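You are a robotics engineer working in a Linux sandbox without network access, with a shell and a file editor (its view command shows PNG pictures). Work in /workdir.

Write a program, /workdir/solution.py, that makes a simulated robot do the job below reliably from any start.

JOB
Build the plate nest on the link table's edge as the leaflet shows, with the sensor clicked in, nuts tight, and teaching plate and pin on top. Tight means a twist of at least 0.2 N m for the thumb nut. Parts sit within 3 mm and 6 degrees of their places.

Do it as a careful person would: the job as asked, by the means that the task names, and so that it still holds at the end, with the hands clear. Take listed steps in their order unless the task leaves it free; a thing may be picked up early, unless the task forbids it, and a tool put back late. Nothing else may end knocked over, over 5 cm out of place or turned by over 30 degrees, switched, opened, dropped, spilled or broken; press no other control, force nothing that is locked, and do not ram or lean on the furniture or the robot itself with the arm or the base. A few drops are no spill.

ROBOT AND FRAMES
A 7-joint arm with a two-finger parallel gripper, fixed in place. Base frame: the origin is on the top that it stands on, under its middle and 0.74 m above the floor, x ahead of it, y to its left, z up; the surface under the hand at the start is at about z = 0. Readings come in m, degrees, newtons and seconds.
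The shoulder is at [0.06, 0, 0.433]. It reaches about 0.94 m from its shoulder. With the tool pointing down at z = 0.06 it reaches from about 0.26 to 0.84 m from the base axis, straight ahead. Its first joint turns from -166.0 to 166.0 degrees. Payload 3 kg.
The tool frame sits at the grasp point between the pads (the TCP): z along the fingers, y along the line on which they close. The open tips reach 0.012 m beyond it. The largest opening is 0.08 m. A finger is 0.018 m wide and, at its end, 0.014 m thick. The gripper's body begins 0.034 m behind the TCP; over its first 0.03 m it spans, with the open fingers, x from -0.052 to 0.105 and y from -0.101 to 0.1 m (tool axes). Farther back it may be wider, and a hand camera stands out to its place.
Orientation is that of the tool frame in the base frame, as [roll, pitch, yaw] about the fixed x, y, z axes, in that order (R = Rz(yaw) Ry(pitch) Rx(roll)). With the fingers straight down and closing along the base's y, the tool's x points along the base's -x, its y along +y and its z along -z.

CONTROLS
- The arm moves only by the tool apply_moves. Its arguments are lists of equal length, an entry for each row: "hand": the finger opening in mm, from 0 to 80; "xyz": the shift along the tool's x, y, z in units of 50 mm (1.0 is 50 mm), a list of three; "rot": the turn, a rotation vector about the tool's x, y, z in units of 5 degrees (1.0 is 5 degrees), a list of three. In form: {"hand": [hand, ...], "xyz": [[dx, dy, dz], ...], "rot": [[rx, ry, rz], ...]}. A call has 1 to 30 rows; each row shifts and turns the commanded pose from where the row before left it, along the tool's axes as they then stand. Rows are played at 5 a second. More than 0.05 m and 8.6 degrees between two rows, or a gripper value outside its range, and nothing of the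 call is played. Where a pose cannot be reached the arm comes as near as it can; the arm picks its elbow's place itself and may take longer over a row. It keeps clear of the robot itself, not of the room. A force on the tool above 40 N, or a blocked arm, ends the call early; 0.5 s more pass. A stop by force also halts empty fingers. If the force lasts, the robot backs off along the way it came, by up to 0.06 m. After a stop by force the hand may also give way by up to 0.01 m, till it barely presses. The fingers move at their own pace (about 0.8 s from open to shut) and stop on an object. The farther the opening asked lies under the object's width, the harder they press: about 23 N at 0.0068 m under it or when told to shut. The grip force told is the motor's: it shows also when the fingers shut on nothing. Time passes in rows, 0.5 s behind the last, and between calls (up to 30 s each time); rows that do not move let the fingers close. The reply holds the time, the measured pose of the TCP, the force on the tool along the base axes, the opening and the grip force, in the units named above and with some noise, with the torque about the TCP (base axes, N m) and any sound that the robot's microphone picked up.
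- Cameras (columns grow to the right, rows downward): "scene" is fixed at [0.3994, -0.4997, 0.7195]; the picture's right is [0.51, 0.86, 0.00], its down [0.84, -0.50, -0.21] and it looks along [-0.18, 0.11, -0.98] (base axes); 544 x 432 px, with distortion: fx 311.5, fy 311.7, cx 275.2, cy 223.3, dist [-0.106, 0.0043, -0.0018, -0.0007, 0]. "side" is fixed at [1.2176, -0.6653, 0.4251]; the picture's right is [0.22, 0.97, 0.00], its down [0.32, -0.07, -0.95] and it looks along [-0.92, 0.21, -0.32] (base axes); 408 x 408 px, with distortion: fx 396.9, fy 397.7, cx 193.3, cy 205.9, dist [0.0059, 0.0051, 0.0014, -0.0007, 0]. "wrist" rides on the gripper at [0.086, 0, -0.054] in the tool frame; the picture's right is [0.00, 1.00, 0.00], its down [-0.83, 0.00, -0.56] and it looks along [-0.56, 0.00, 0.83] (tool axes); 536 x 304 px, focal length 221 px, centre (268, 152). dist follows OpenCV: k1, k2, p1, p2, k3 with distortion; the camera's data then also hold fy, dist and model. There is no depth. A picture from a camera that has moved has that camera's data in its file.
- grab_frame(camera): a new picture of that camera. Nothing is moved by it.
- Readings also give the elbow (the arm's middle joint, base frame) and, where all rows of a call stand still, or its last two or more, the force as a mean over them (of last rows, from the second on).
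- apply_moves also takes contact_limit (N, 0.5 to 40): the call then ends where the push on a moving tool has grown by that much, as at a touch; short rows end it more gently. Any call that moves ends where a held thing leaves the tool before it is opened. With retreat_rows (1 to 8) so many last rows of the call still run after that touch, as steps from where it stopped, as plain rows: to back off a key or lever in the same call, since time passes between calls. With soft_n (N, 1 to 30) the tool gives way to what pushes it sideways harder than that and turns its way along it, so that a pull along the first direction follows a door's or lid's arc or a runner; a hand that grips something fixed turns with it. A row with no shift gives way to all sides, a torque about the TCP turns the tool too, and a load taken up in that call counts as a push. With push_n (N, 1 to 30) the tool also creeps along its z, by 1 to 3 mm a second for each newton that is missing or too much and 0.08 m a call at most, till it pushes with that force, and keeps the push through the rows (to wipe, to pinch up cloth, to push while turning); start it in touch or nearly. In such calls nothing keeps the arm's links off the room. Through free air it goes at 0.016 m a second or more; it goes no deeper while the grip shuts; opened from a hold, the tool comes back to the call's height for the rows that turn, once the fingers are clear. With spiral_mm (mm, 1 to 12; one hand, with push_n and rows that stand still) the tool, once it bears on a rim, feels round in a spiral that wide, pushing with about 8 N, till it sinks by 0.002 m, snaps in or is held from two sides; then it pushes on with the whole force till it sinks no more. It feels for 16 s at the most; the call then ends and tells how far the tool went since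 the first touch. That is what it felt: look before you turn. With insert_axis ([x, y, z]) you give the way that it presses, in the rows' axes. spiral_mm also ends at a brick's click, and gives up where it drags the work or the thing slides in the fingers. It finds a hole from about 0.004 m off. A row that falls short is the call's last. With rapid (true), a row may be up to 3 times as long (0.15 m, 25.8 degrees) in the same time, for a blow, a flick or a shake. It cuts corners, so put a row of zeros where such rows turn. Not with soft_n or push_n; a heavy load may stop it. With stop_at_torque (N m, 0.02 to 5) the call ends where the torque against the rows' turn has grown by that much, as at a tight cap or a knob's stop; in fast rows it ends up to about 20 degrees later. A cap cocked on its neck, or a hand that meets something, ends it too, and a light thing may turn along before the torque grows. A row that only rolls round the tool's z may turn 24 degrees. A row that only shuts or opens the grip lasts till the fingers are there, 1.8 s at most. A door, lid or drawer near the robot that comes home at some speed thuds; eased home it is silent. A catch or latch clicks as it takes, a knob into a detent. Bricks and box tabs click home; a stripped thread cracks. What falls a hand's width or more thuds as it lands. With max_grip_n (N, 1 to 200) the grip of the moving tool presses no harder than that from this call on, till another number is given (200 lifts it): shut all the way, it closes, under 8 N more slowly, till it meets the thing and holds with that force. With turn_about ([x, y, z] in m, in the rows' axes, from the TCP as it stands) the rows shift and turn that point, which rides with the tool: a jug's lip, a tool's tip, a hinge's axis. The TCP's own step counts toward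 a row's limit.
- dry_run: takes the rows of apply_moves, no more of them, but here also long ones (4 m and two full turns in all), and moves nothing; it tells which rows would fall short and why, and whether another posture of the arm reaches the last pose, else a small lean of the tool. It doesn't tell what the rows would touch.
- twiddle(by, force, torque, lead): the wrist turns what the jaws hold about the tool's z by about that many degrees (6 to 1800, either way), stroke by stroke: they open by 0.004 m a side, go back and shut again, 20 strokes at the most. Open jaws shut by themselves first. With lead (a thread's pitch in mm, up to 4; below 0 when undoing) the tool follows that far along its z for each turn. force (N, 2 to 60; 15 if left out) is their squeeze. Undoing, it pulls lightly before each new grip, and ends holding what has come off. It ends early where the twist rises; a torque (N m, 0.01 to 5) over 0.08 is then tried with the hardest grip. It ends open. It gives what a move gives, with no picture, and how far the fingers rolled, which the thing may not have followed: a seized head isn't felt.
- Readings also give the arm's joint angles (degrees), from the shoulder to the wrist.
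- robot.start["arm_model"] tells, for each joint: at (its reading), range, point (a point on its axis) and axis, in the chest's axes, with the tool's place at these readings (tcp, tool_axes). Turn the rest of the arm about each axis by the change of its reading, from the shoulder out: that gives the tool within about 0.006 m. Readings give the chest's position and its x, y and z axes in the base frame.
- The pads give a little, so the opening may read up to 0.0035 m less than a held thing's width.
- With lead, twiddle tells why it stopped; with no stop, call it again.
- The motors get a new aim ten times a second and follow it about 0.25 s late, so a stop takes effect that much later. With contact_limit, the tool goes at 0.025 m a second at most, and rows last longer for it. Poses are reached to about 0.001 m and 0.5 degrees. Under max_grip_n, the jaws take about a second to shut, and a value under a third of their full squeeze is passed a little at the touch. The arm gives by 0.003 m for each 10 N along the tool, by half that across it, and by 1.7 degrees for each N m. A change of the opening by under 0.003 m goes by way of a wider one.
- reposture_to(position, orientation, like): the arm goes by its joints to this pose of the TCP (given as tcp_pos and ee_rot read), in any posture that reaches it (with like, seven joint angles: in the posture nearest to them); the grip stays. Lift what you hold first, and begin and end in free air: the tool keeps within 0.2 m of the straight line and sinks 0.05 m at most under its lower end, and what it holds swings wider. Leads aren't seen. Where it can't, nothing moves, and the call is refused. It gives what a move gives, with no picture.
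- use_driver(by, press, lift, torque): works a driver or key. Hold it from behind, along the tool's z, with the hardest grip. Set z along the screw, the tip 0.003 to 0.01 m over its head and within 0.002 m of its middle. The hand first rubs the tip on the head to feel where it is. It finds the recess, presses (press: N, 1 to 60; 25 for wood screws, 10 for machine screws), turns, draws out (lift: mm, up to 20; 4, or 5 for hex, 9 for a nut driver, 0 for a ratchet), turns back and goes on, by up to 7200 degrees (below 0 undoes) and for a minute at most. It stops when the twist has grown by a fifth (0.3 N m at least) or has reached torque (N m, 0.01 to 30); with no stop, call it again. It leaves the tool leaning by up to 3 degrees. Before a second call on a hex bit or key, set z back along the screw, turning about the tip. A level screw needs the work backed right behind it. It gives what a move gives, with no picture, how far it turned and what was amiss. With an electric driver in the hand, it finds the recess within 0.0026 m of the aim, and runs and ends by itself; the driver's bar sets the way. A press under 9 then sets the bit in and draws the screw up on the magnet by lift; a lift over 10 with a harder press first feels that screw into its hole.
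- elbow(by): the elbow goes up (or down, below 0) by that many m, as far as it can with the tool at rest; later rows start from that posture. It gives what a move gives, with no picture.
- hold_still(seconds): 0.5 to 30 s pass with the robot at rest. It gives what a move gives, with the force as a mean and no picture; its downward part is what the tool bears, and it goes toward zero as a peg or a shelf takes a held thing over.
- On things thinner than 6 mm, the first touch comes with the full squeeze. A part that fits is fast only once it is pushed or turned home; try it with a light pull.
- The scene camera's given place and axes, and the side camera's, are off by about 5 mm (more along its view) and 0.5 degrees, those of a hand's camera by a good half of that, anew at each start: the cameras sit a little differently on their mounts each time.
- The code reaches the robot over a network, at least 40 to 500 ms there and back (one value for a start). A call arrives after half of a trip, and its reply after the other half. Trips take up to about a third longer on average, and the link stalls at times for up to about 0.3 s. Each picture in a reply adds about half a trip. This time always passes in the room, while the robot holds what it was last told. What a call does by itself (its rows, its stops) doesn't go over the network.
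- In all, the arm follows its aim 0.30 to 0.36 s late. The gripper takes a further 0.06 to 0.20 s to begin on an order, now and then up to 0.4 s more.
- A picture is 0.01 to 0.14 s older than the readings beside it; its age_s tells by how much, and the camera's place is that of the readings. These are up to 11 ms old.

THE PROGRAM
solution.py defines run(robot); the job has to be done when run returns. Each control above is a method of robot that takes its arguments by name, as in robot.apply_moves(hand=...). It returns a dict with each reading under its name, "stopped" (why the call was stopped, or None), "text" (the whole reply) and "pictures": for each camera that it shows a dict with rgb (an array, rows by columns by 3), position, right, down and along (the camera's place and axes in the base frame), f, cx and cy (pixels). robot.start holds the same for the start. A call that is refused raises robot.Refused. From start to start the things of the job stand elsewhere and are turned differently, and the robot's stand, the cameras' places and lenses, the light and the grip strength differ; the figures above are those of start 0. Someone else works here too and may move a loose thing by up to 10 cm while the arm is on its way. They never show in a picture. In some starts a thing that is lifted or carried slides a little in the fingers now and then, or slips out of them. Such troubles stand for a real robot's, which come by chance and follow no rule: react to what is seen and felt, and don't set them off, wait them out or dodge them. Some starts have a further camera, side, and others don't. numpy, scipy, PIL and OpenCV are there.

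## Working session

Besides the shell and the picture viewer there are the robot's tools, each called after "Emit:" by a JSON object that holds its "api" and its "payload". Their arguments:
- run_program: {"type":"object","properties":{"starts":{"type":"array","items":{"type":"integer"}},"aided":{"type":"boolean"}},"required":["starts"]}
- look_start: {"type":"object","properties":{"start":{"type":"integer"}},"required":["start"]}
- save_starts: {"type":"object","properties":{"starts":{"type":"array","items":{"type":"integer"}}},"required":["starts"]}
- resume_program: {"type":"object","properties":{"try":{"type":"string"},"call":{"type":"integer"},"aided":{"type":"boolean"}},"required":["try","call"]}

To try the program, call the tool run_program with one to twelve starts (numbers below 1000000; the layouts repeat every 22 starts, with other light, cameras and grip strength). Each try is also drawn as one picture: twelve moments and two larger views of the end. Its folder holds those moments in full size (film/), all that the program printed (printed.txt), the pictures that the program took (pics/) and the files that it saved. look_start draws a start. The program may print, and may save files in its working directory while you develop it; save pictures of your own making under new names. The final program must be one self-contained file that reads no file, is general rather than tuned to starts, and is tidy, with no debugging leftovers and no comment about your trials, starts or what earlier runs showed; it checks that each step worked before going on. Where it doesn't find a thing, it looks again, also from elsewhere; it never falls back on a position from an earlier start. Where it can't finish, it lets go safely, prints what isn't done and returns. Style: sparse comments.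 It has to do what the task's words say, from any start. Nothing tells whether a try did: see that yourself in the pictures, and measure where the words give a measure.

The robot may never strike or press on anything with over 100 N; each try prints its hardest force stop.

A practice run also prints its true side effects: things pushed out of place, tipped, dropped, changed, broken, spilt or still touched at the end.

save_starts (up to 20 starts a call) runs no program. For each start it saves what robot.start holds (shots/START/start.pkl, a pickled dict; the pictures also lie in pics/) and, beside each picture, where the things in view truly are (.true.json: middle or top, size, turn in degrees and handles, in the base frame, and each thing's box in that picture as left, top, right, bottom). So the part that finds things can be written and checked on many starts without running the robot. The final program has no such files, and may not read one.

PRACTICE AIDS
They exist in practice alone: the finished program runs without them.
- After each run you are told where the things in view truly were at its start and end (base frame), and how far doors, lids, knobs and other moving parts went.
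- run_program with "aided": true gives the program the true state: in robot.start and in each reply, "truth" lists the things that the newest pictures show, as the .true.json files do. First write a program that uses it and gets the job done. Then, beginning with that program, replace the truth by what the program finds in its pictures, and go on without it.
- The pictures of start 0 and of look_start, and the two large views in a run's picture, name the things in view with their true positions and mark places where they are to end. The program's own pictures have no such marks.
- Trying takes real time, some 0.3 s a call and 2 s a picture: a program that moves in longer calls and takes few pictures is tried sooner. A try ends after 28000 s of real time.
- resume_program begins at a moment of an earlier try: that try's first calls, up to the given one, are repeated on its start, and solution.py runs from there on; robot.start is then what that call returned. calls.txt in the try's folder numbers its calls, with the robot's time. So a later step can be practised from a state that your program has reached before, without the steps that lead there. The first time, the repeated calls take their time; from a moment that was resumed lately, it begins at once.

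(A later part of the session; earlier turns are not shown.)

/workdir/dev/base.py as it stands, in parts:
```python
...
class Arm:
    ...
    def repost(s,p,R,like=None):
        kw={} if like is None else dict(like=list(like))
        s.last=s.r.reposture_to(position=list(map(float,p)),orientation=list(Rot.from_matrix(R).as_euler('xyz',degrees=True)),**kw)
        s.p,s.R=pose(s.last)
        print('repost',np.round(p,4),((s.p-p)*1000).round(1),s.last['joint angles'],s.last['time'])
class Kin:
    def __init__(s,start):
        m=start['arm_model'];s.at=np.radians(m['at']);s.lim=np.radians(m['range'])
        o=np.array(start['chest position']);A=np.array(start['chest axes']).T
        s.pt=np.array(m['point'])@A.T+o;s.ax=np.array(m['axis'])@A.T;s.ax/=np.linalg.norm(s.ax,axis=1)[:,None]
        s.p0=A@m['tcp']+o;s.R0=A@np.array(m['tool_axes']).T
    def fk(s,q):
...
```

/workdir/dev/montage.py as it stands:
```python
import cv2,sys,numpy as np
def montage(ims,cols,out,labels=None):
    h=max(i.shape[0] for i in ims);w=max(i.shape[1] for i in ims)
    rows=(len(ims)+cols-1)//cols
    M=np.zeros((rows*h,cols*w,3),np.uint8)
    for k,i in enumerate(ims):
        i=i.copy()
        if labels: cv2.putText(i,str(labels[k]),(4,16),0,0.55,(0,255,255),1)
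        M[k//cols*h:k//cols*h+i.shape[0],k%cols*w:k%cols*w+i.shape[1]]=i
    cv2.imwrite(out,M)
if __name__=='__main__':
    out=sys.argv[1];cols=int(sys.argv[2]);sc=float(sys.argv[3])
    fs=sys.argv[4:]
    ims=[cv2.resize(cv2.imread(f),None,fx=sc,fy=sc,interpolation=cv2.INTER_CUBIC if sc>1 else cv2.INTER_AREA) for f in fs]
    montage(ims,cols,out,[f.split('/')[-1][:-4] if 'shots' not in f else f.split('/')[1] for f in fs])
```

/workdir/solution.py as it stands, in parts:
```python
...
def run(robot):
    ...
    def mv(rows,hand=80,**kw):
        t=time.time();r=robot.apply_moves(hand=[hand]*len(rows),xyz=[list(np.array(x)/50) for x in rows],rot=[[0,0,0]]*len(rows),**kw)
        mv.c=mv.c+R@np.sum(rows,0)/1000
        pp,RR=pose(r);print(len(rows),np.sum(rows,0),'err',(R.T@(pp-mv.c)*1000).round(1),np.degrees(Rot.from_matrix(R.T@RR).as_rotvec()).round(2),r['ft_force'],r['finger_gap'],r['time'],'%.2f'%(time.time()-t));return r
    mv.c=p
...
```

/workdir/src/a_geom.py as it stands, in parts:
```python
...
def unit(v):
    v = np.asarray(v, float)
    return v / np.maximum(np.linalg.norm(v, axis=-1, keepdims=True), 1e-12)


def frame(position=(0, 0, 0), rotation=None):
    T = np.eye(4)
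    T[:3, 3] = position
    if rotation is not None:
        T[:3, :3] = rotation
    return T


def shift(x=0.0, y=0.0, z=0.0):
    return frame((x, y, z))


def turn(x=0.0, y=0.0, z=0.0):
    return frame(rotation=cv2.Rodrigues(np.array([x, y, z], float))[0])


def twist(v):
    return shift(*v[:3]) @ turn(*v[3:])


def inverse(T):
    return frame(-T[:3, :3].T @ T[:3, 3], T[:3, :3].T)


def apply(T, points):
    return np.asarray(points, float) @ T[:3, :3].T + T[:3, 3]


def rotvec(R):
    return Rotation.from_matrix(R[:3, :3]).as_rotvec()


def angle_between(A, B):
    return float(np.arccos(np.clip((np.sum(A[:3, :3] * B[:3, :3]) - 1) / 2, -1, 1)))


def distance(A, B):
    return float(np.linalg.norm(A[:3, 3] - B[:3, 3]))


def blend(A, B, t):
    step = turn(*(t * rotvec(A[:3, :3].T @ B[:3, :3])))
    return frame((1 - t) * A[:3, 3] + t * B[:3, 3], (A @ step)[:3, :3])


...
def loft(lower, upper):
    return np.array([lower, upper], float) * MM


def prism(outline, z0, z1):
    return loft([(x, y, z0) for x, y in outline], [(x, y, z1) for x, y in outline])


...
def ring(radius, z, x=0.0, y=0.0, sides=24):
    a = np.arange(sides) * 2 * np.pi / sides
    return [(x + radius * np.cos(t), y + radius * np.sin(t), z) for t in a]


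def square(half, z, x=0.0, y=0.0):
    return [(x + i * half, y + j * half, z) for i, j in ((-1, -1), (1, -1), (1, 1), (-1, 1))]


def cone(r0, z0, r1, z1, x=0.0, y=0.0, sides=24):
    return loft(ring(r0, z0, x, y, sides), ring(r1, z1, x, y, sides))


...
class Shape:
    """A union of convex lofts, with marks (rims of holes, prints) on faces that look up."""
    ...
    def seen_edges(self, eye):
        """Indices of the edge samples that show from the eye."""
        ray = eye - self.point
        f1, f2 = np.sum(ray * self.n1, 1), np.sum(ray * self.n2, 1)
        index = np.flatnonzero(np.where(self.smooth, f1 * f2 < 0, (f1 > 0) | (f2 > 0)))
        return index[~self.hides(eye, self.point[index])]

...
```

View /workdir/view/a.png

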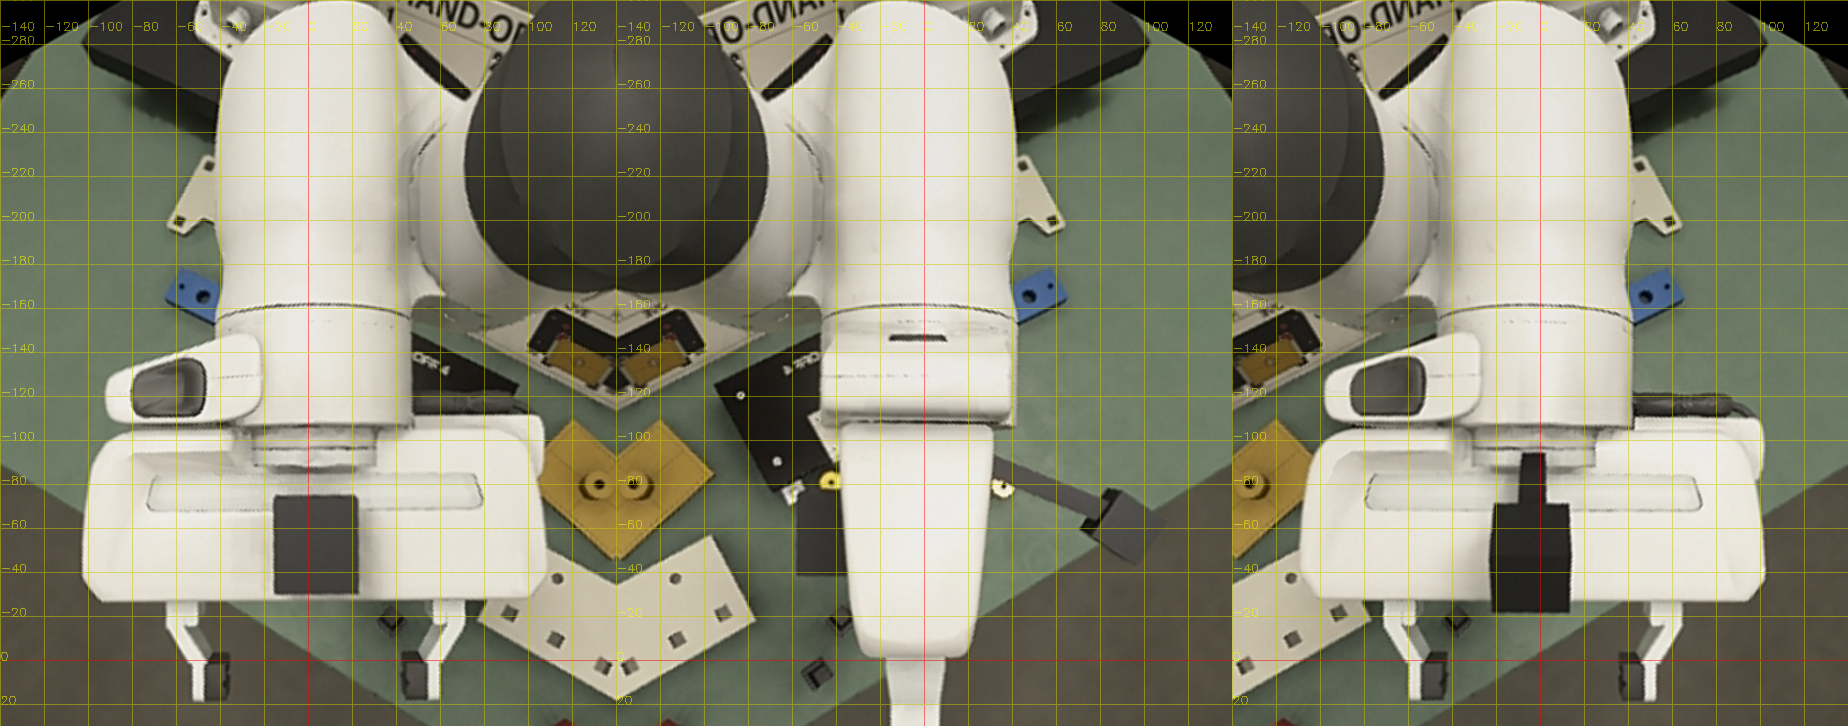

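View /workdir/view/b.png

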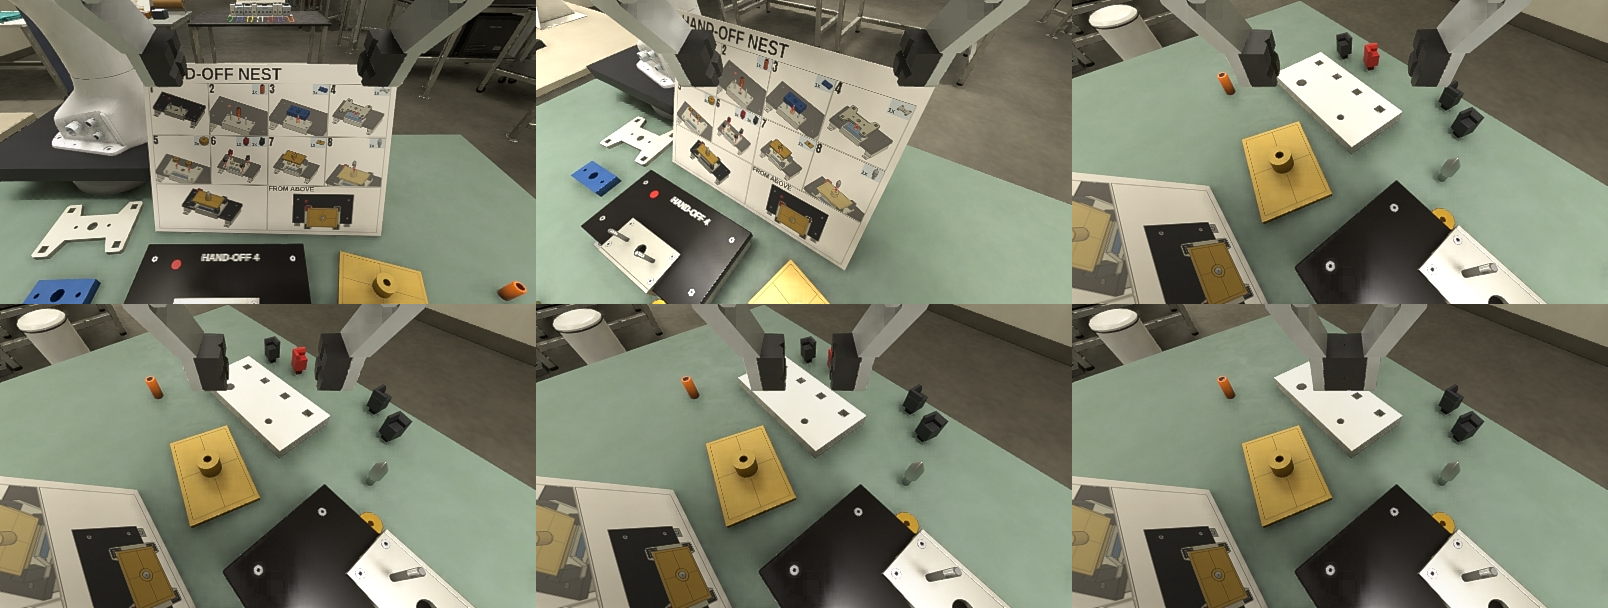

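```bash
cd /workdir; cat > src/b_parts.py <<'E'


# ---------------------------------------------------------------- the kit and its surroundings

SIDES = (-1, 1)
CORNERS = ((-1, 1), (1, 1), (1, -1), (-1, -1))
STUD_X, GUIDE_X, GUIDE_Y = 30.0, 61.4, 40.25
BRACKET_Z, DECK_Z, STUD_Z = 51.8, 79.8, 92.0


def stud_holes(z):
    return [ring(8.6, z)] + [ring(3.45, z, i * STUD_X, 0, 16) for i in SIDES]


def link_shape():
    solids = [box(-123, 123, -26, 103.6, 32.5, 44.9), box(-56, 56, -30.6, 26, 44.9, BRACKET_Z),
              box(-56, 56, -30.6, -26, 24.4, 44.9)]
    for i in SIDES:
        solids += [rod(2.9, BRACKET_Z, STUD_Z, i * STUD_X, 0, 16), box(i * 93.5, i * 116.5, -40, -16, 0, 3),
                   box(i * 93.5, i * 116.5, -16, 94, 0, 32.5)]
    marks = [ring(8.4, BRACKET_Z), ring(7, 44.9, -70, 72.1)]
    marks += [ring(4.15, 44.9, i * 105.2, y, 12) for i in SIDES for y in (0.1, 80.5)]
    return Shape(solids, marks, 3.0)


def deck_shape():
    wing = [(35.9, -24.9), (48, -53.4), (71, -53.4), (75, -49.4), (75, 49.4), (71, 53.4), (48, 53.4), (35.9, 24.9)]
    solids = [box(-35.9, 35.9, -24.9, 24.9, 0, 10)] + [prism([(i * x, y) for x, y in wing], 0, 10) for i in SIDES]
    return Shape(solids, stud_holes(10) + [square(6.3, 10, i * GUIDE_X, j * GUIDE_Y) for i, j in CORNERS], 3.0)


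def guide_shape():
    wall = [(10.9, 32.4), (10.9, 42.6), (6.8, 42.6), (3.1, 38.1), (3.1, 32.4)]
    mitre = [(u, u, z) for u, z in wall]
    return Shape([box(-5.9, 5.9, -5.9, 5.9, 0, 12), box(-10.9, 10.9, -10.9, 10.9, 12, 32.4),
                  loft([(u, -10.9, z) for u, z in wall], mitre), loft([(-10.9, u, z) for u, z in wall], mitre)])


def leaflet_shape():
    side = [(-96, 0), (26, 265), (29, 264), (-92, 0)]
    return Shape([loft([(-210, y, z) for y, z in side], [(210, y, z) for y, z in side])], spacing=12.0)


LINK = link_shape()
LEAFLET = leaflet_shape()
HOLDER = Shape([box(-100, 100, -50, 50, 0, 18.6)], [square(6.6, 18.6, x, -27.5) for x in (-75, -25, 25, 75)], 4.0)
STAND = Shape([box(-215, 150, -150, 150, 70, 100), rod(110, 0, 70)], spacing=20.0)
SHAPES = {
    'sensor': Shape([rod(7.9, 0, 33.6), cone(7.9, 33.6, 7.0, 36)], [ring(5.9, 36)]),
    'spacer': Shape([box(-43, 43, -21.8, 21.8, 0, 18)], stud_holes(18), 2.5),
    'deck': deck_shape(),
    'nut': Shape([rod(12.9, 3.5, 16.6), rod(9, 0, 3.5)], [ring(3.1, 16.6, sides=16)]),
    'guide': guide_shape(),
    'plate': Shape([box(-63.9, 63.9, -42.6, 42.6, 0, 7.2), rod(14, 7.2, 29.7)], [ring(5.1, 29.7)], 3.0),
    'pin': Shape([rod(4.85, 0, 18), rod(8, 18, 37), cone(8, 37, 0.8, 50)]),
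}


def finger_solids(side, gap):
    def section(y0, y1, x, z):
        return [(-x, side * (gap / 2 + y0), z), (x, side * (gap / 2 + y0), z),
                (x, side * (gap / 2 + y1), z), (-x, side * (gap / 2 + y1), z)]
    return [loft(section(0, 14, 9, 12), section(0, 14, 9, -8)),
            loft(section(6, 15, 9, -8), section(13, 26, 10.5, -25)),
            loft(section(13, 26, 10.5, -25), section(0, 26, 10.5, -36))]


def hand_solids():
    def section(x, y, z):
        return [(-x, -y, z), (x, -y, z), (x, y, z), (-x, y, z)]
    camera = [(71, -66), (93, -51), (108, -72), (86, -87)]
    return [loft(section(18, 98, -34), section(23, 103, -46)), loft(section(23, 103, -46), section(32, 104, -120)),
            box(-53, -20, -18, 18, -80, -43), loft(*[[(x, y, z) for x, z in camera] for y in (-14, 14)]),
            box(28, 80, -6, 6, -100, -70), box(-45, 45, -94, 94, -152, -112), rod(48, -300, -112, sides=12)]
E
cat > dev/load.py <<'E'
import glob,os,sys
os.environ['OPENBLAS_NUM_THREADS']='1'
def source(): return ''.join(open(f).read() for f in sorted(glob.glob('/workdir/src/[a-z]_*.py')))
if __name__=='__main__':
    s=source()
    for f in sys.argv[1:]: s+='\n\n'+open(f).read()
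    open('/workdir/solution.py','w').write(s)
else:
    for f in sorted(glob.glob('/workdir/src/[a-z]_*.py')): exec(compile(open(f).read(),f,'exec'),globals())
E
python3 - <<'E'
import sys,pickle
sys.path.insert(0,'dev')
from load import *
from montage import montage
L=pickle.load(open('runs/007_start0/log.pkl','rb'));L6=pickle.load(open('runs/006_start0/log.pkl','rb'))
cam=np.load('dev/cam0.npy')
def draw(l,sh,T,roi,z):
    p=l['pic'];C=frame(p['position'],np.c_[p['right'],p['down'],p['along']])
    K=np.array([[p['f'],0,p['cx']],[0,p.get('fy',p['f']),p['cy']],[0,0,1]])
    if 'dist' not in p:C=C@twist(cam[:6]);K[:2,2]+=cam[7:]*220
    x0,y0,x1,y1=roi;im=cv2.resize(np.clip(p['rgb'][y0:y1,x0:x1,::-1]**.7*6.,0,255).astype('u1'),None,fx=z,fy=z,interpolation=cv2.INTER_CUBIC)
    for s,t in zip(sh,T):
        P=s.point[s.seen_edges(apply(inverse(t),C[:3,3]))];q=apply(inverse(C)@t,P);q=q[(q[:,2]>0.01)&(np.abs(q[:,:2]/q[:,2:]).max(1)<1.3)]
        if not len(q):continue
        u=cv2.projectPoints(q,np.zeros(3),np.zeros(3),K,p.get('dist',np.zeros(5)))[0][:,0]
        for a in u:cv2.circle(im,tuple(((a-[x0,y0]+.5)*z-.5).round().astype(int)),1,(255,0,255),-1)
    return im
ims=[]
for l in(L[5],L[7]):
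    g=float(l['tag'][6:])*1000
    ims.append(draw(l,[Shape(finger_solids(-1,g)+finger_solids(1,g))],[frame(l['tcp'],l['R'])],(160,200,376,304),3.7)[::-1,::-1])
lf=shift(.369,-.109)@turn(z=-1*DEG)
ims+=[draw(l,[LEAFLET,STAND],[lf,np.eye(4)],(0,0,536,304),1.5)[::-1,::-1] for l in(L[3],L6[10])]
for s in(9,7):
    p=pickle.load(open(f'shots/{s}/start.pkl','rb'))['pictures']['scene']
    lf=shift(.423,-.354)@turn(z=134*DEG)
    ims.append(draw(dict(pic=p),[STAND]+[LEAFLET]*(s==7),[np.eye(4),lf],(0,130,544,432),1.47))
montage(ims,2,'view/a.png')
E
```

```text
(no output)
```

View /workdir/view/a.png

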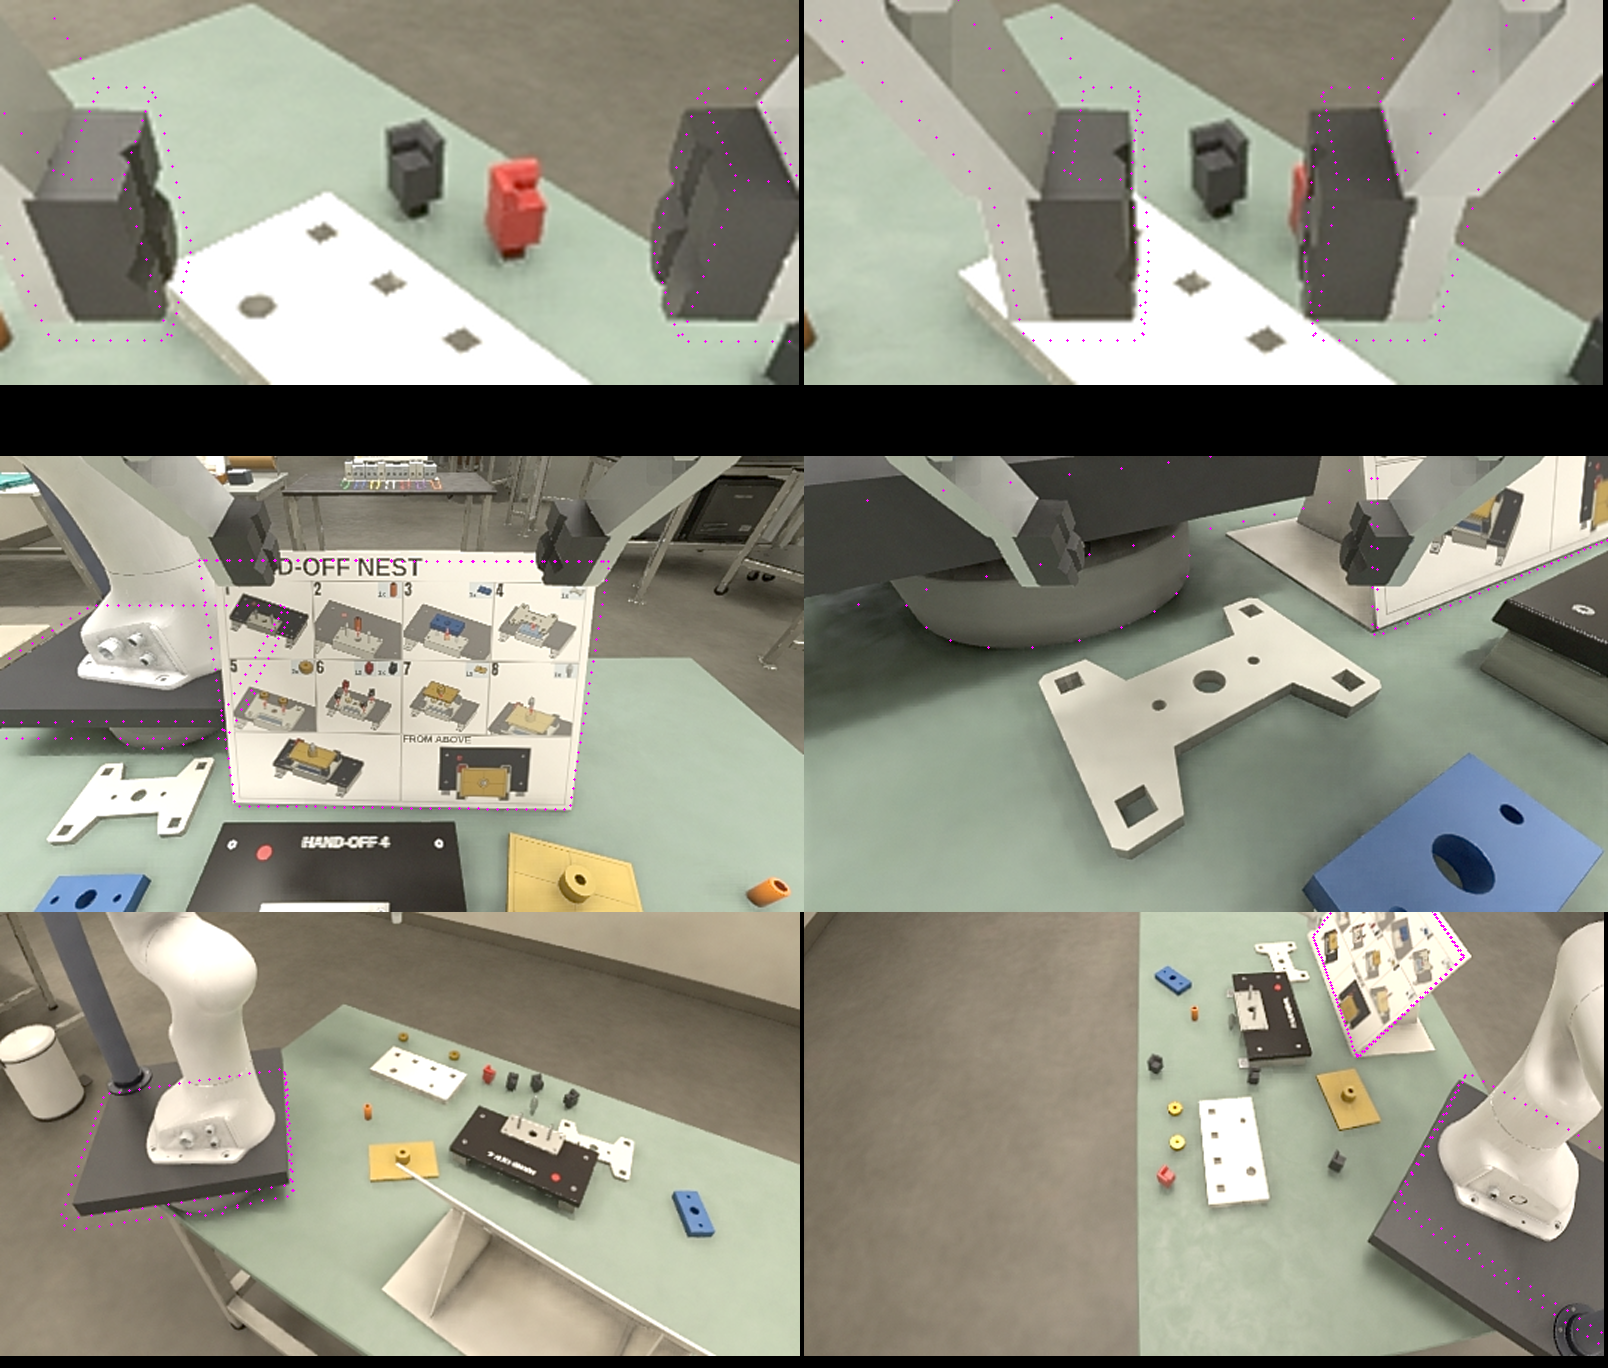

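```bash
cd /workdir; python3 - <<'E'
import cv2,sys,pickle,numpy as np
sys.path.insert(0,'dev')
from montage import montage
L=pickle.load(open('runs/007_start0/log.pkl','rb'))
ims=[]
for l in L[:3]:
    p=l['pic'];Rc=np.c_[p['right'],p['down'],p['along']]
    R=l['R'];k=0 if abs(R[:,0]@p['along'])>.7 else 1
    s=6;u,v=np.meshgrid(np.arange(-70,70,1/s),np.arange(-40,30,1/s))
    P=l['tcp']+(u[...,None]*R[:,1-k]+v[...,None]*R[:,2])/1000-p['along']*.047*k
    q=(P-p['position'])@Rc
    K=np.array([[p['f'],0,p['cx']],[0,p['fy'],p['cy']],[0,0,1]])
    uv=cv2.projectPoints(q.reshape(-1,3),np.zeros(3),np.zeros(3),K,p['dist'])[0].reshape(*u.shape,2).astype('f4')
    im=np.clip(cv2.remap(p['rgb'][:,:,::-1],uv[...,0],uv[...,1],cv2.INTER_CUBIC)**.7*5.5,0,255).astype('u1')
    for y in range(-40,30,10):cv2.putText(im,'- %d'%y,(0,int((y+40)*s)+4),0,.4,(0,255,255))
    ims.append(im)
ims.append(cv2.resize(np.clip(L[5]['pic']['rgb'][205:290,120:210,::-1]**.6*14,0,255).astype('u1'),None,fx=5,fy=5,interpolation=cv2.INTER_CUBIC)[::-1,::-1])
montage(ims,2,'view/a.png')
E
```

```text
(no output)
```

View /workdir/view/a.png

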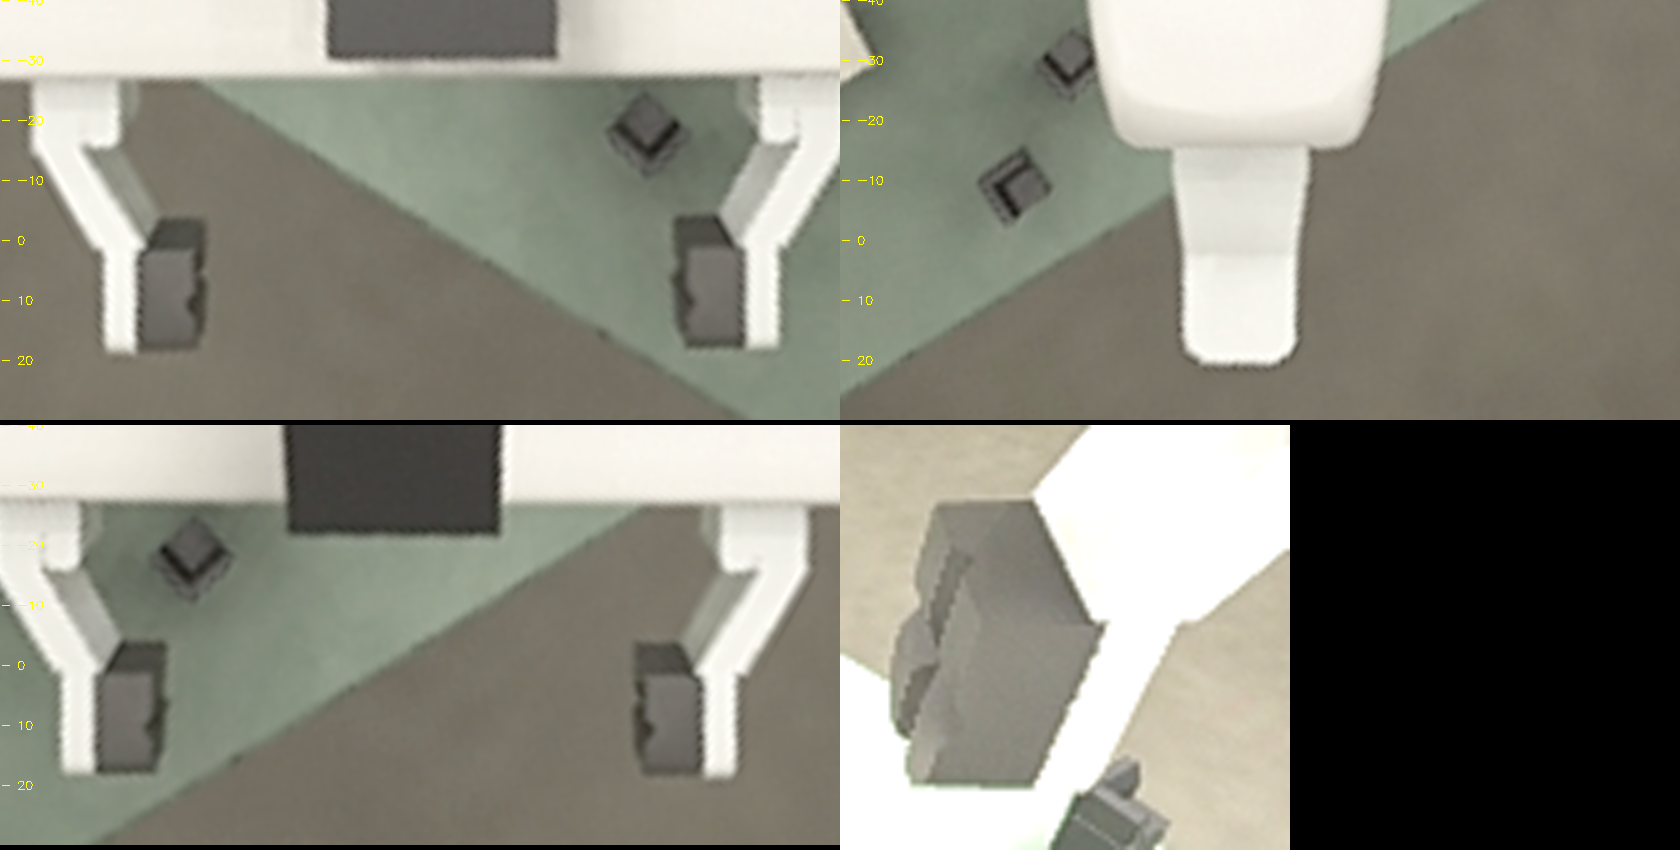

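```bash
cd /workdir; python3 - <<'E'
import sys,pickle
sys.path.insert(0,'dev')
from load import *
def ray(p,u,v):
    K=np.array([[p['f'],0,p['cx']],[0,p.get('fy',p['f']),p['cy']],[0,0,1]])
    x=cv2.undistortPoints(np.array([[[u,v]]],float),K,p.get('dist',np.zeros(5)))[0,0]
    return p['position'],p['along']+x[0]*p['right']+x[1]*p['down']
def at(p,u,v,z):
    o,d=ray(p,u,v);return (o+d*(z-o[2])/d[2]).round(3)
P=lambda s:pickle.load(open(f'shots/{s}/start.pkl','rb'))['pictures']['scene']
print([at(P(1),u-544,v,.1) for u,v in[(874,66),(896,157),(985,64)]])
print([at(P(11),u-1088,v,.1) for u,v in[(1333,75),(1333,171),(1205,175)]])
print([at(P(9),u,v,.1) for u,v in[(195,224),(196,309),(50,329)]])
print([at(P(17),u-1088,v-864,.1) for u,v in[(1411,954),(1352,1032),(1229,982)]])
print([at(P(2),u-1088,v,.1) for u,v in[(1377,337),(1529,392),(1535,274)]])
L=pickle.load(open('runs/007_start0/log.pkl','rb'))
print(at(L[3]['pic'],535-(604/1.5),303-(551-456)/1.5,.265),at(L[3]['pic'],535-(572/1.5),303-(807-456)/1.5,0),at(L[3]['pic'],535-(236/1.5),303-(801-456)/1.5,0))
E
```

```text
[array([ 0.149, -0.125,  0.1  ]), array([0.156, 0.227, 0.1  ]), array([-0.238, -0.127,  0.1  ])]
[array([0.148, 0.212, 0.1  ]), array([ 0.153, -0.131,  0.1  ]), array([-0.192, -0.128,  0.1  ])]
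[array([0.159, 0.212, 0.1  ]), array([ 0.147, -0.132,  0.1  ]), array([-0.199, -0.125,  0.1  ])]
[array([0.155, 0.221, 0.1  ]), array([ 0.162, -0.116,  0.1  ]), array([-0.205, -0.11 ,  0.1  ])]
[array([0.143, 0.218, 0.1  ]), array([-0.193,  0.212,  0.1  ]), array([-0.193, -0.12 ,  0.1  ])]
[ 0.591 -0.058  0.265] [ 0.585 -0.208  0.   ] [ 0.16  -0.198  0.   ]
```

```bash
cd /workdir; python3 - <<'E'
import re
s=open('src/b_parts.py').read()
s=s.replace('''    side = [(-96, 0), (26, 265), (29, 264), (-92, 0)]''','''    side = [(-96, 0), (57, 265), (60, 263), (-92, 0)]''')
s=s.replace('''STAND = Shape([box(-215, 150, -150, 150, 70, 100), rod(110, 0, 70)], spacing=20.0)''','''LEAFLET_BULK = Shape([loft(*[[(x, -98, 0), (x, 56, 267), (x, 62, 264), (x, 98, 0)] for x in (-212, 212)])], spacing=50.0)
STAND = Shape([box(-202, 152, -128, 218, 72, 101), rod(110, 0, 72), rod(40, 101, 900, -150, 170, 12),
               box(-95, 132, -95, 95, 101, 118), box(-90, 60, -68, 68, 118, 200), rod(70, 118, 330, 60, 0, 12)],
              spacing=50.0)''')
s=s.replace("loft(section(0, 14, 9, 12), section(0, 14, 9, -8))","loft(section(0, 14, 9, 11.7), section(0, 14, 9, -6))").replace("loft(section(6, 15, 9, -8), section(13, 26, 10.5, -25))","loft(section(7, 14.5, 9, -6), section(15, 26, 10.5, -23))").replace("loft(section(13, 26, 10.5, -25), section(0, 26, 10.5, -36))","loft(section(9, 26, 10.5, -23), section(9, 26, 10.5, -36))")
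open('src/b_parts.py','w').write(s)
E
cat > src/c_arm.py <<'E'


# ---------------------------------------------------------------- the arm

CAMERA = frame((0.086, 0, -0.054), np.array([[0, 1, 0], [-0.8273, 0, -0.5617], [-0.5617, 0, 0.8273]]).T)


def tool_pose(position, yaw, pitch=0.0):
    """Fingers down, the camera towards yaw; a positive pitch lifts the camera."""
    return shift(*position) @ turn(z=yaw) @ turn(x=np.pi) @ turn(y=pitch)


def reading_pose(reading):
    return frame(reading['tcp_pos'], Rotation.from_euler('xyz', reading['ee_rot'], degrees=True).as_matrix())


class Kinematics:
    def __init__(self, start):
        model = start['arm_model']
        chest = frame(start['chest position'], np.array(start['chest axes']).T)
        self.rest, self.limits = np.radians(model['at']), np.radians(model['range'])
        self.points, self.axes = apply(chest, model['point']), unit(np.array(model['axis']) @ chest[:3, :3].T)
        self.tool = chest @ frame(model['tcp'], np.array(model['tool_axes']).T)
        self.shoulder = self.points[0]

    def forward(self, q):
        """The tool's pose, and a point on each joint's axis with that axis."""
        R, t, points, axes = np.eye(3), np.zeros(3), np.zeros((7, 3)), np.zeros((7, 3))
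        for i in range(7):
            points[i], axes[i] = R @ self.points[i] + t, R @ self.axes[i]
            R = R @ cv2.Rodrigues(self.axes[i] * (q[i] - self.rest[i]))[0]
            t = points[i] - R @ self.points[i]
        return frame(t, R) @ self.tool, points, axes

    def solve(self, pose, seed):
        """Joint angles near the seed that reach the pose with the elbow up, or None."""
        low, high = self.limits[:, 0] + 3 * DEG, self.limits[:, 1] - 3 * DEG
        low[3], high[3] = 36 * DEG, self.limits[3, 1] - 1.5 * DEG
        q, weight, last = np.clip(seed, low, high), np.array([1, 1, 0.15, 1, 1, 1, 1]), np.inf
        for step in range(40):
            tool, points, axes = self.forward(q)
            error = np.r_[pose[:3, 3] - tool[:3, 3], 0.3 * cv2.Rodrigues(pose[:3, :3] @ tool[:3, :3].T)[0][:, 0]]
            size = np.linalg.norm(error)
            if size < 0.4 * MM:
                return q
            if step > 5 and size > 0.97 * last:
                return None
            last = size
            arms = tool[:3, 3] - points
            linear = axes[:, [1, 2, 0]] * arms[:, [2, 0, 1]] - axes[:, [2, 0, 1]] * arms[:, [1, 2, 0]]
            J = np.r_[linear.T, 0.3 * axes.T] * weight
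            change = weight * (J.T @ np.linalg.solve(J @ J.T + 1e-4 * np.eye(6), error))
            q = np.clip(q + change * min(1, 0.5 / np.abs(change).max()), low, high)
        return None

    def reach(self, pose):
        wrist = pose[:3, 3] - 0.207 * pose[:3, 2] - self.shoulder
        if np.linalg.norm(wrist) > 0.81:
            return None
        azimuth = np.arctan2(wrist[1], wrist[0])
        roll = azimuth - np.arctan2(-pose[0, 1], pose[1, 1]) + np.pi
        roll = (roll + 225 * DEG) % (2 * np.pi) - 225 * DEG
        far = np.clip((np.hypot(wrist[0], wrist[1]) - 0.2) / 0.55, 0, 1)
        return self.solve(pose, np.array([azimuth, 1.1 * far, 0, 2.8 - 1.7 * far, 0, 0.2 + 0.7 * far, roll]))

    def links(self, q):
        """Spheres round the wrist and the forearm."""
        _, points, axes = self.forward(q)
        wrist, elbow = points[5], points[3]
        centres = [wrist + 0.06 * axes[5], wrist - 0.06 * axes[5], (wrist + points[6]) / 2,
                   0.75 * wrist + 0.25 * elbow, 0.5 * wrist + 0.5 * elbow, 0.25 * wrist + 0.75 * elbow, elbow]
        return np.array(centres), np.array([0.068, 0.068, 0.065, 0.095, 0.085, 0.08, 0.09])


class Arm:
    """Plays poses as rows and keeps track of the pose that is commanded."""

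    def __init__(self, robot):
        self.robot = robot
        self.model = Kinematics(robot.start)
        self.opening = 80.0
        self.take(robot.start, rebase=True)

    def take(self, reading, rebase=False):
        self.reading = reading
        self.pose = reading_pose(reading)
        self.joints = np.radians(reading['joint angles'])
        self.gap = reading['finger_gap'] / MM
        if rebase or reading['stopped']:
            self.aim = self.pose
        return reading

    def play(self, poses, opening=None, step=45 * MM, **options):
        """Moves through the poses; False if the arm was stopped on the way."""
        self.opening = self.opening if opening is None else float(np.clip(opening, 0, 80))
        path = [self.aim]
        for pose in poses:
            start = path[-1]
            count = int(np.ceil(max(distance(start, pose) / step, angle_between(start, pose) / (8.3 * DEG), 0.5) - 1e-6))
            path += [blend(start, pose, (i + 1) / count) for i in range(count)]
        for first in range(0, len(path) - 1, 30):
            part = path[first:first + 31]
            rows = [inverse(a) @ b for a, b in zip(part, part[1:])]
            reading = self.robot.apply_moves(
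                hand=[self.opening] * len(rows), xyz=[np.round(r[:3, 3] / (50 * MM), 7).tolist() for r in rows],
                rot=[np.round(rotvec(r) / (5 * DEG), 7).tolist() for r in rows], **options)
            self.aim = part[-1]
            if self.take(reading)['stopped']:
                return False
        return True

    def grip(self, opening, **options):
        return self.play([self.aim], opening, **options)

    def reposture(self, pose, joints):
        angles = Rotation.from_matrix(pose[:3, :3]).as_euler('xyz', degrees=True)
        self.take(self.robot.reposture_to(position=pose[:3, 3].tolist(), orientation=angles.tolist(),
                                          like=np.degrees(joints).tolist()))
        if not self.reading['stopped']:
            self.aim = pose
E
cat > dev/survey.py <<'E'
import pickle,time
def run(robot):
    arm=Arm(robot);log=[];K=arm.model
    C=np.array([t['centre'] for t in robot.start['truth'] if t['name']!='leaflet'])
    az=np.arctan2(C[:,1],C[:,0]-.06);mid=(az.min()+az.max())/2
    def go(T):
        q=K.reach(T)
        if q is None: print('unreach');return
        n=int(np.abs(q-arm.joints).max()/(7*DEG))+2
        ok=arm.play([K.forward(arm.joints+(q-arm.joints)*i/n)[0] for i in range(1,n)]+[T])
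        print(ok,n,(distance(T,arm.pose)/MM).__round__(1),np.degrees(q).round(),arm.reading['joint angles'],arm.reading['time'],time.time()%1000)
        r=robot.grab_frame(camera='wrist');log.append(dict(pic=r['pictures']['wrist'],pose=arm.pose,gap=arm.gap,truth=r.get('truth')))
    T=arm.aim.copy();T[2,3]=max(T[2,3],.35);arm.play([T])
    for r,z,a,p,y in[(.43,.35,-35,22,0),(.43,.35,0,22,0),(.43,.35,35,22,0),(.66,.31,27,15,0),(.66,.31,0,15,0),(.66,.31,-27,15,0)]:
        a=mid+a*DEG
        go(tool_pose((.06+r*np.cos(a),r*np.sin(a),z),a+np.pi+y,p*DEG))
    pickle.dump(dict(start=robot.start,log=log),open('log.pkl','wb'))
E
python3 dev/load.py dev/survey.py; python3 - <<'E'
import sys,pickle,time
sys.path.insert(0,'dev')
from load import *
K=Kinematics(pickle.load(open('shots/0/start.pkl','rb')))
for r,z,a,p,y in[(.43,.35,-35,22,0),(.66,.31,27,15,0),(.66,.31,27,0,0),(.66,.31,27,25,0)]:
    a*=DEG;t=time.time();q=K.reach(tool_pose((.06+r*np.cos(a),r*np.sin(a),z),a+np.pi+y,p*DEG));print(None if q is None else np.degrees(q).round(),time.time()-t)
for y in(0,20,-20,40,-40,60,-60,90,-90):
  o=[]
  for p in(0,10,20,30,40,50):
    rs=[r for r in np.arange(.7,.9,.005) if K.reach(tool_pose((.06+r,0,.015),y*DEG,p*DEG)) is not None]
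    o.append(round(max(rs),3) if rs else None)
  print(y,o)
for y in(180,150,90,0):
  o=[]
  for p in(-20,-10,0,10,20,30,40):
    rs=[r for r in np.arange(.1,.3,.005) if K.reach(tool_pose((.06+r,0,.025),y*DEG,p*DEG)) is not None]
    o.append(round(min(rs),3) if rs else None)
  print(y,o)
E
```

```text
None 0.004427909851074219
None 0.0034852027893066406
None 0.0038971900939941406
None 0.0034508705139160156
0 [np.float64(0.77), np.float64(0.8), np.float64(0.82), np.float64(0.835), np.float64(0.84), np.float64(0.82)]
20 [np.float64(0.77), np.float64(0.8), np.float64(0.72), np.float64(0.78), np.float64(0.815), None]
-20 [np.float64(0.77), None, None, None, np.float64(0.74), None]
40 [None, None, None, None, None, None]
-40 [np.float64(0.77), None, None, None, None, None]
60 [None, None, None, None, None, None]
-60 [np.float64(0.77), None, None, None, None, None]
90 [None, None, None, None, None, None]
-90 [np.float64(0.77), None, np.float64(0.745), np.float64(0.755), np.float64(0.745), np.float64(0.73)]
180 [None, None, np.float64(0.195), np.float64(0.1), np.float64(0.1), np.float64(0.155), np.float64(0.14)]
150 [None, None, None, np.float64(0.115), np.float64(0.1), np.float64(0.145), np.float64(0.135)]
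90 [None, None, None, None, np.float64(0.1), None, np.float64(0.14)]
0 [np.float64(0.215), np.float64(0.275), np.float64(0.295), None, None, np.float64(0.1), np.float64(0.1)]
```

```bash
cd /workdir; sed -i 's/roll = azimuth - np.arctan2(-pose\[0, 1\], pose\[1, 1\]) + np.pi/roll = azimuth - np.arctan2(-pose[0, 1], pose[1, 1])/' src/c_arm.py; python3 dev/load.py dev/survey.py; python3 - <<'E'
import sys,pickle,time
sys.path.insert(0,'dev')
from load import *
K=Kinematics(pickle.load(open('shots/0/start.pkl','rb')))
for r,z,a,p,y in[(.43,.35,-35,22,0),(.66,.31,27,15,0),(.66,.31,27,0,0),(.66,.31,27,25,0)]:
    a*=DEG;t=time.time();q=K.reach(tool_pose((.06+r*np.cos(a),r*np.sin(a),z),a+np.pi+y,p*DEG));print(None if q is None else np.degrees(q).round(),time.time()-t)
for y in(0,20,-20,40,-40,60,-60,90,-90,180):
  o=[]
  for p in(-20,0,10,20,30,40,50):
    rs=[r for r in np.arange(.7,.9,.005) if K.reach(tool_pose((.06+r,0,.015),y*DEG,p*DEG)) is not None]
    o.append(round(float(max(rs)),3) if rs else None)
  print(y,o)
for y in(180,150,90,0):
  o=[]
  for p in(-20,-10,0,10,20,30,40):
    rs=[r for r in np.arange(.1,.3,.005) if K.reach(tool_pose((.06+r,0,.025),y*DEG,p*DEG)) is not None]
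    o.append(round(float(min(rs)),3) if rs else None)
  print(y,o)
E
```

```text
[-35.  -1.   0. 130.   0.  73.  -0.] 0.002778768539428711
[27. 36.  0. 83. -0. 77. -0.] 0.002340078353881836
[ 27.  26.   0. 100.  -0.  53.  -0.] 0.0023183822631835938
[27. 44. -0. 67. -0. 93. -0.] 0.002416372299194336
0 [0.7, 0.77, 0.8, 0.82, 0.835, 0.84, 0.83]
20 [0.705, 0.77, 0.8, 0.705, 0.765, 0.745, 0.77]
-20 [0.705, 0.77, 0.8, 0.82, 0.835, 0.84, 0.835]
40 [None, None, None, None, 0.82, 0.825, 0.83]
-40 [0.715, 0.77, 0.795, 0.81, 0.82, 0.825, 0.83]
60 [None, None, 0.785, 0.795, 0.8, 0.805, 0.8]
-60 [0.735, 0.77, 0.785, 0.795, 0.8, 0.805, 0.8]
90 [0.765, 0.77, 0.77, 0.765, 0.755, 0.745, 0.73]
-90 [0.765, 0.77, 0.77, 0.765, 0.755, 0.745, 0.73]
180 [0.82, 0.77, 0.735, 0.7, None, None, None]
180 [None, None, 0.245, 0.17, 0.14, 0.1, 0.1]
150 [None, None, 0.245, 0.17, 0.1, 0.1, 0.1]
90 [None, 0.235, 0.245, 0.235, 0.1, 0.1, 0.1]
0 [0.14, 0.17, 0.245, None, None, None, None]
```

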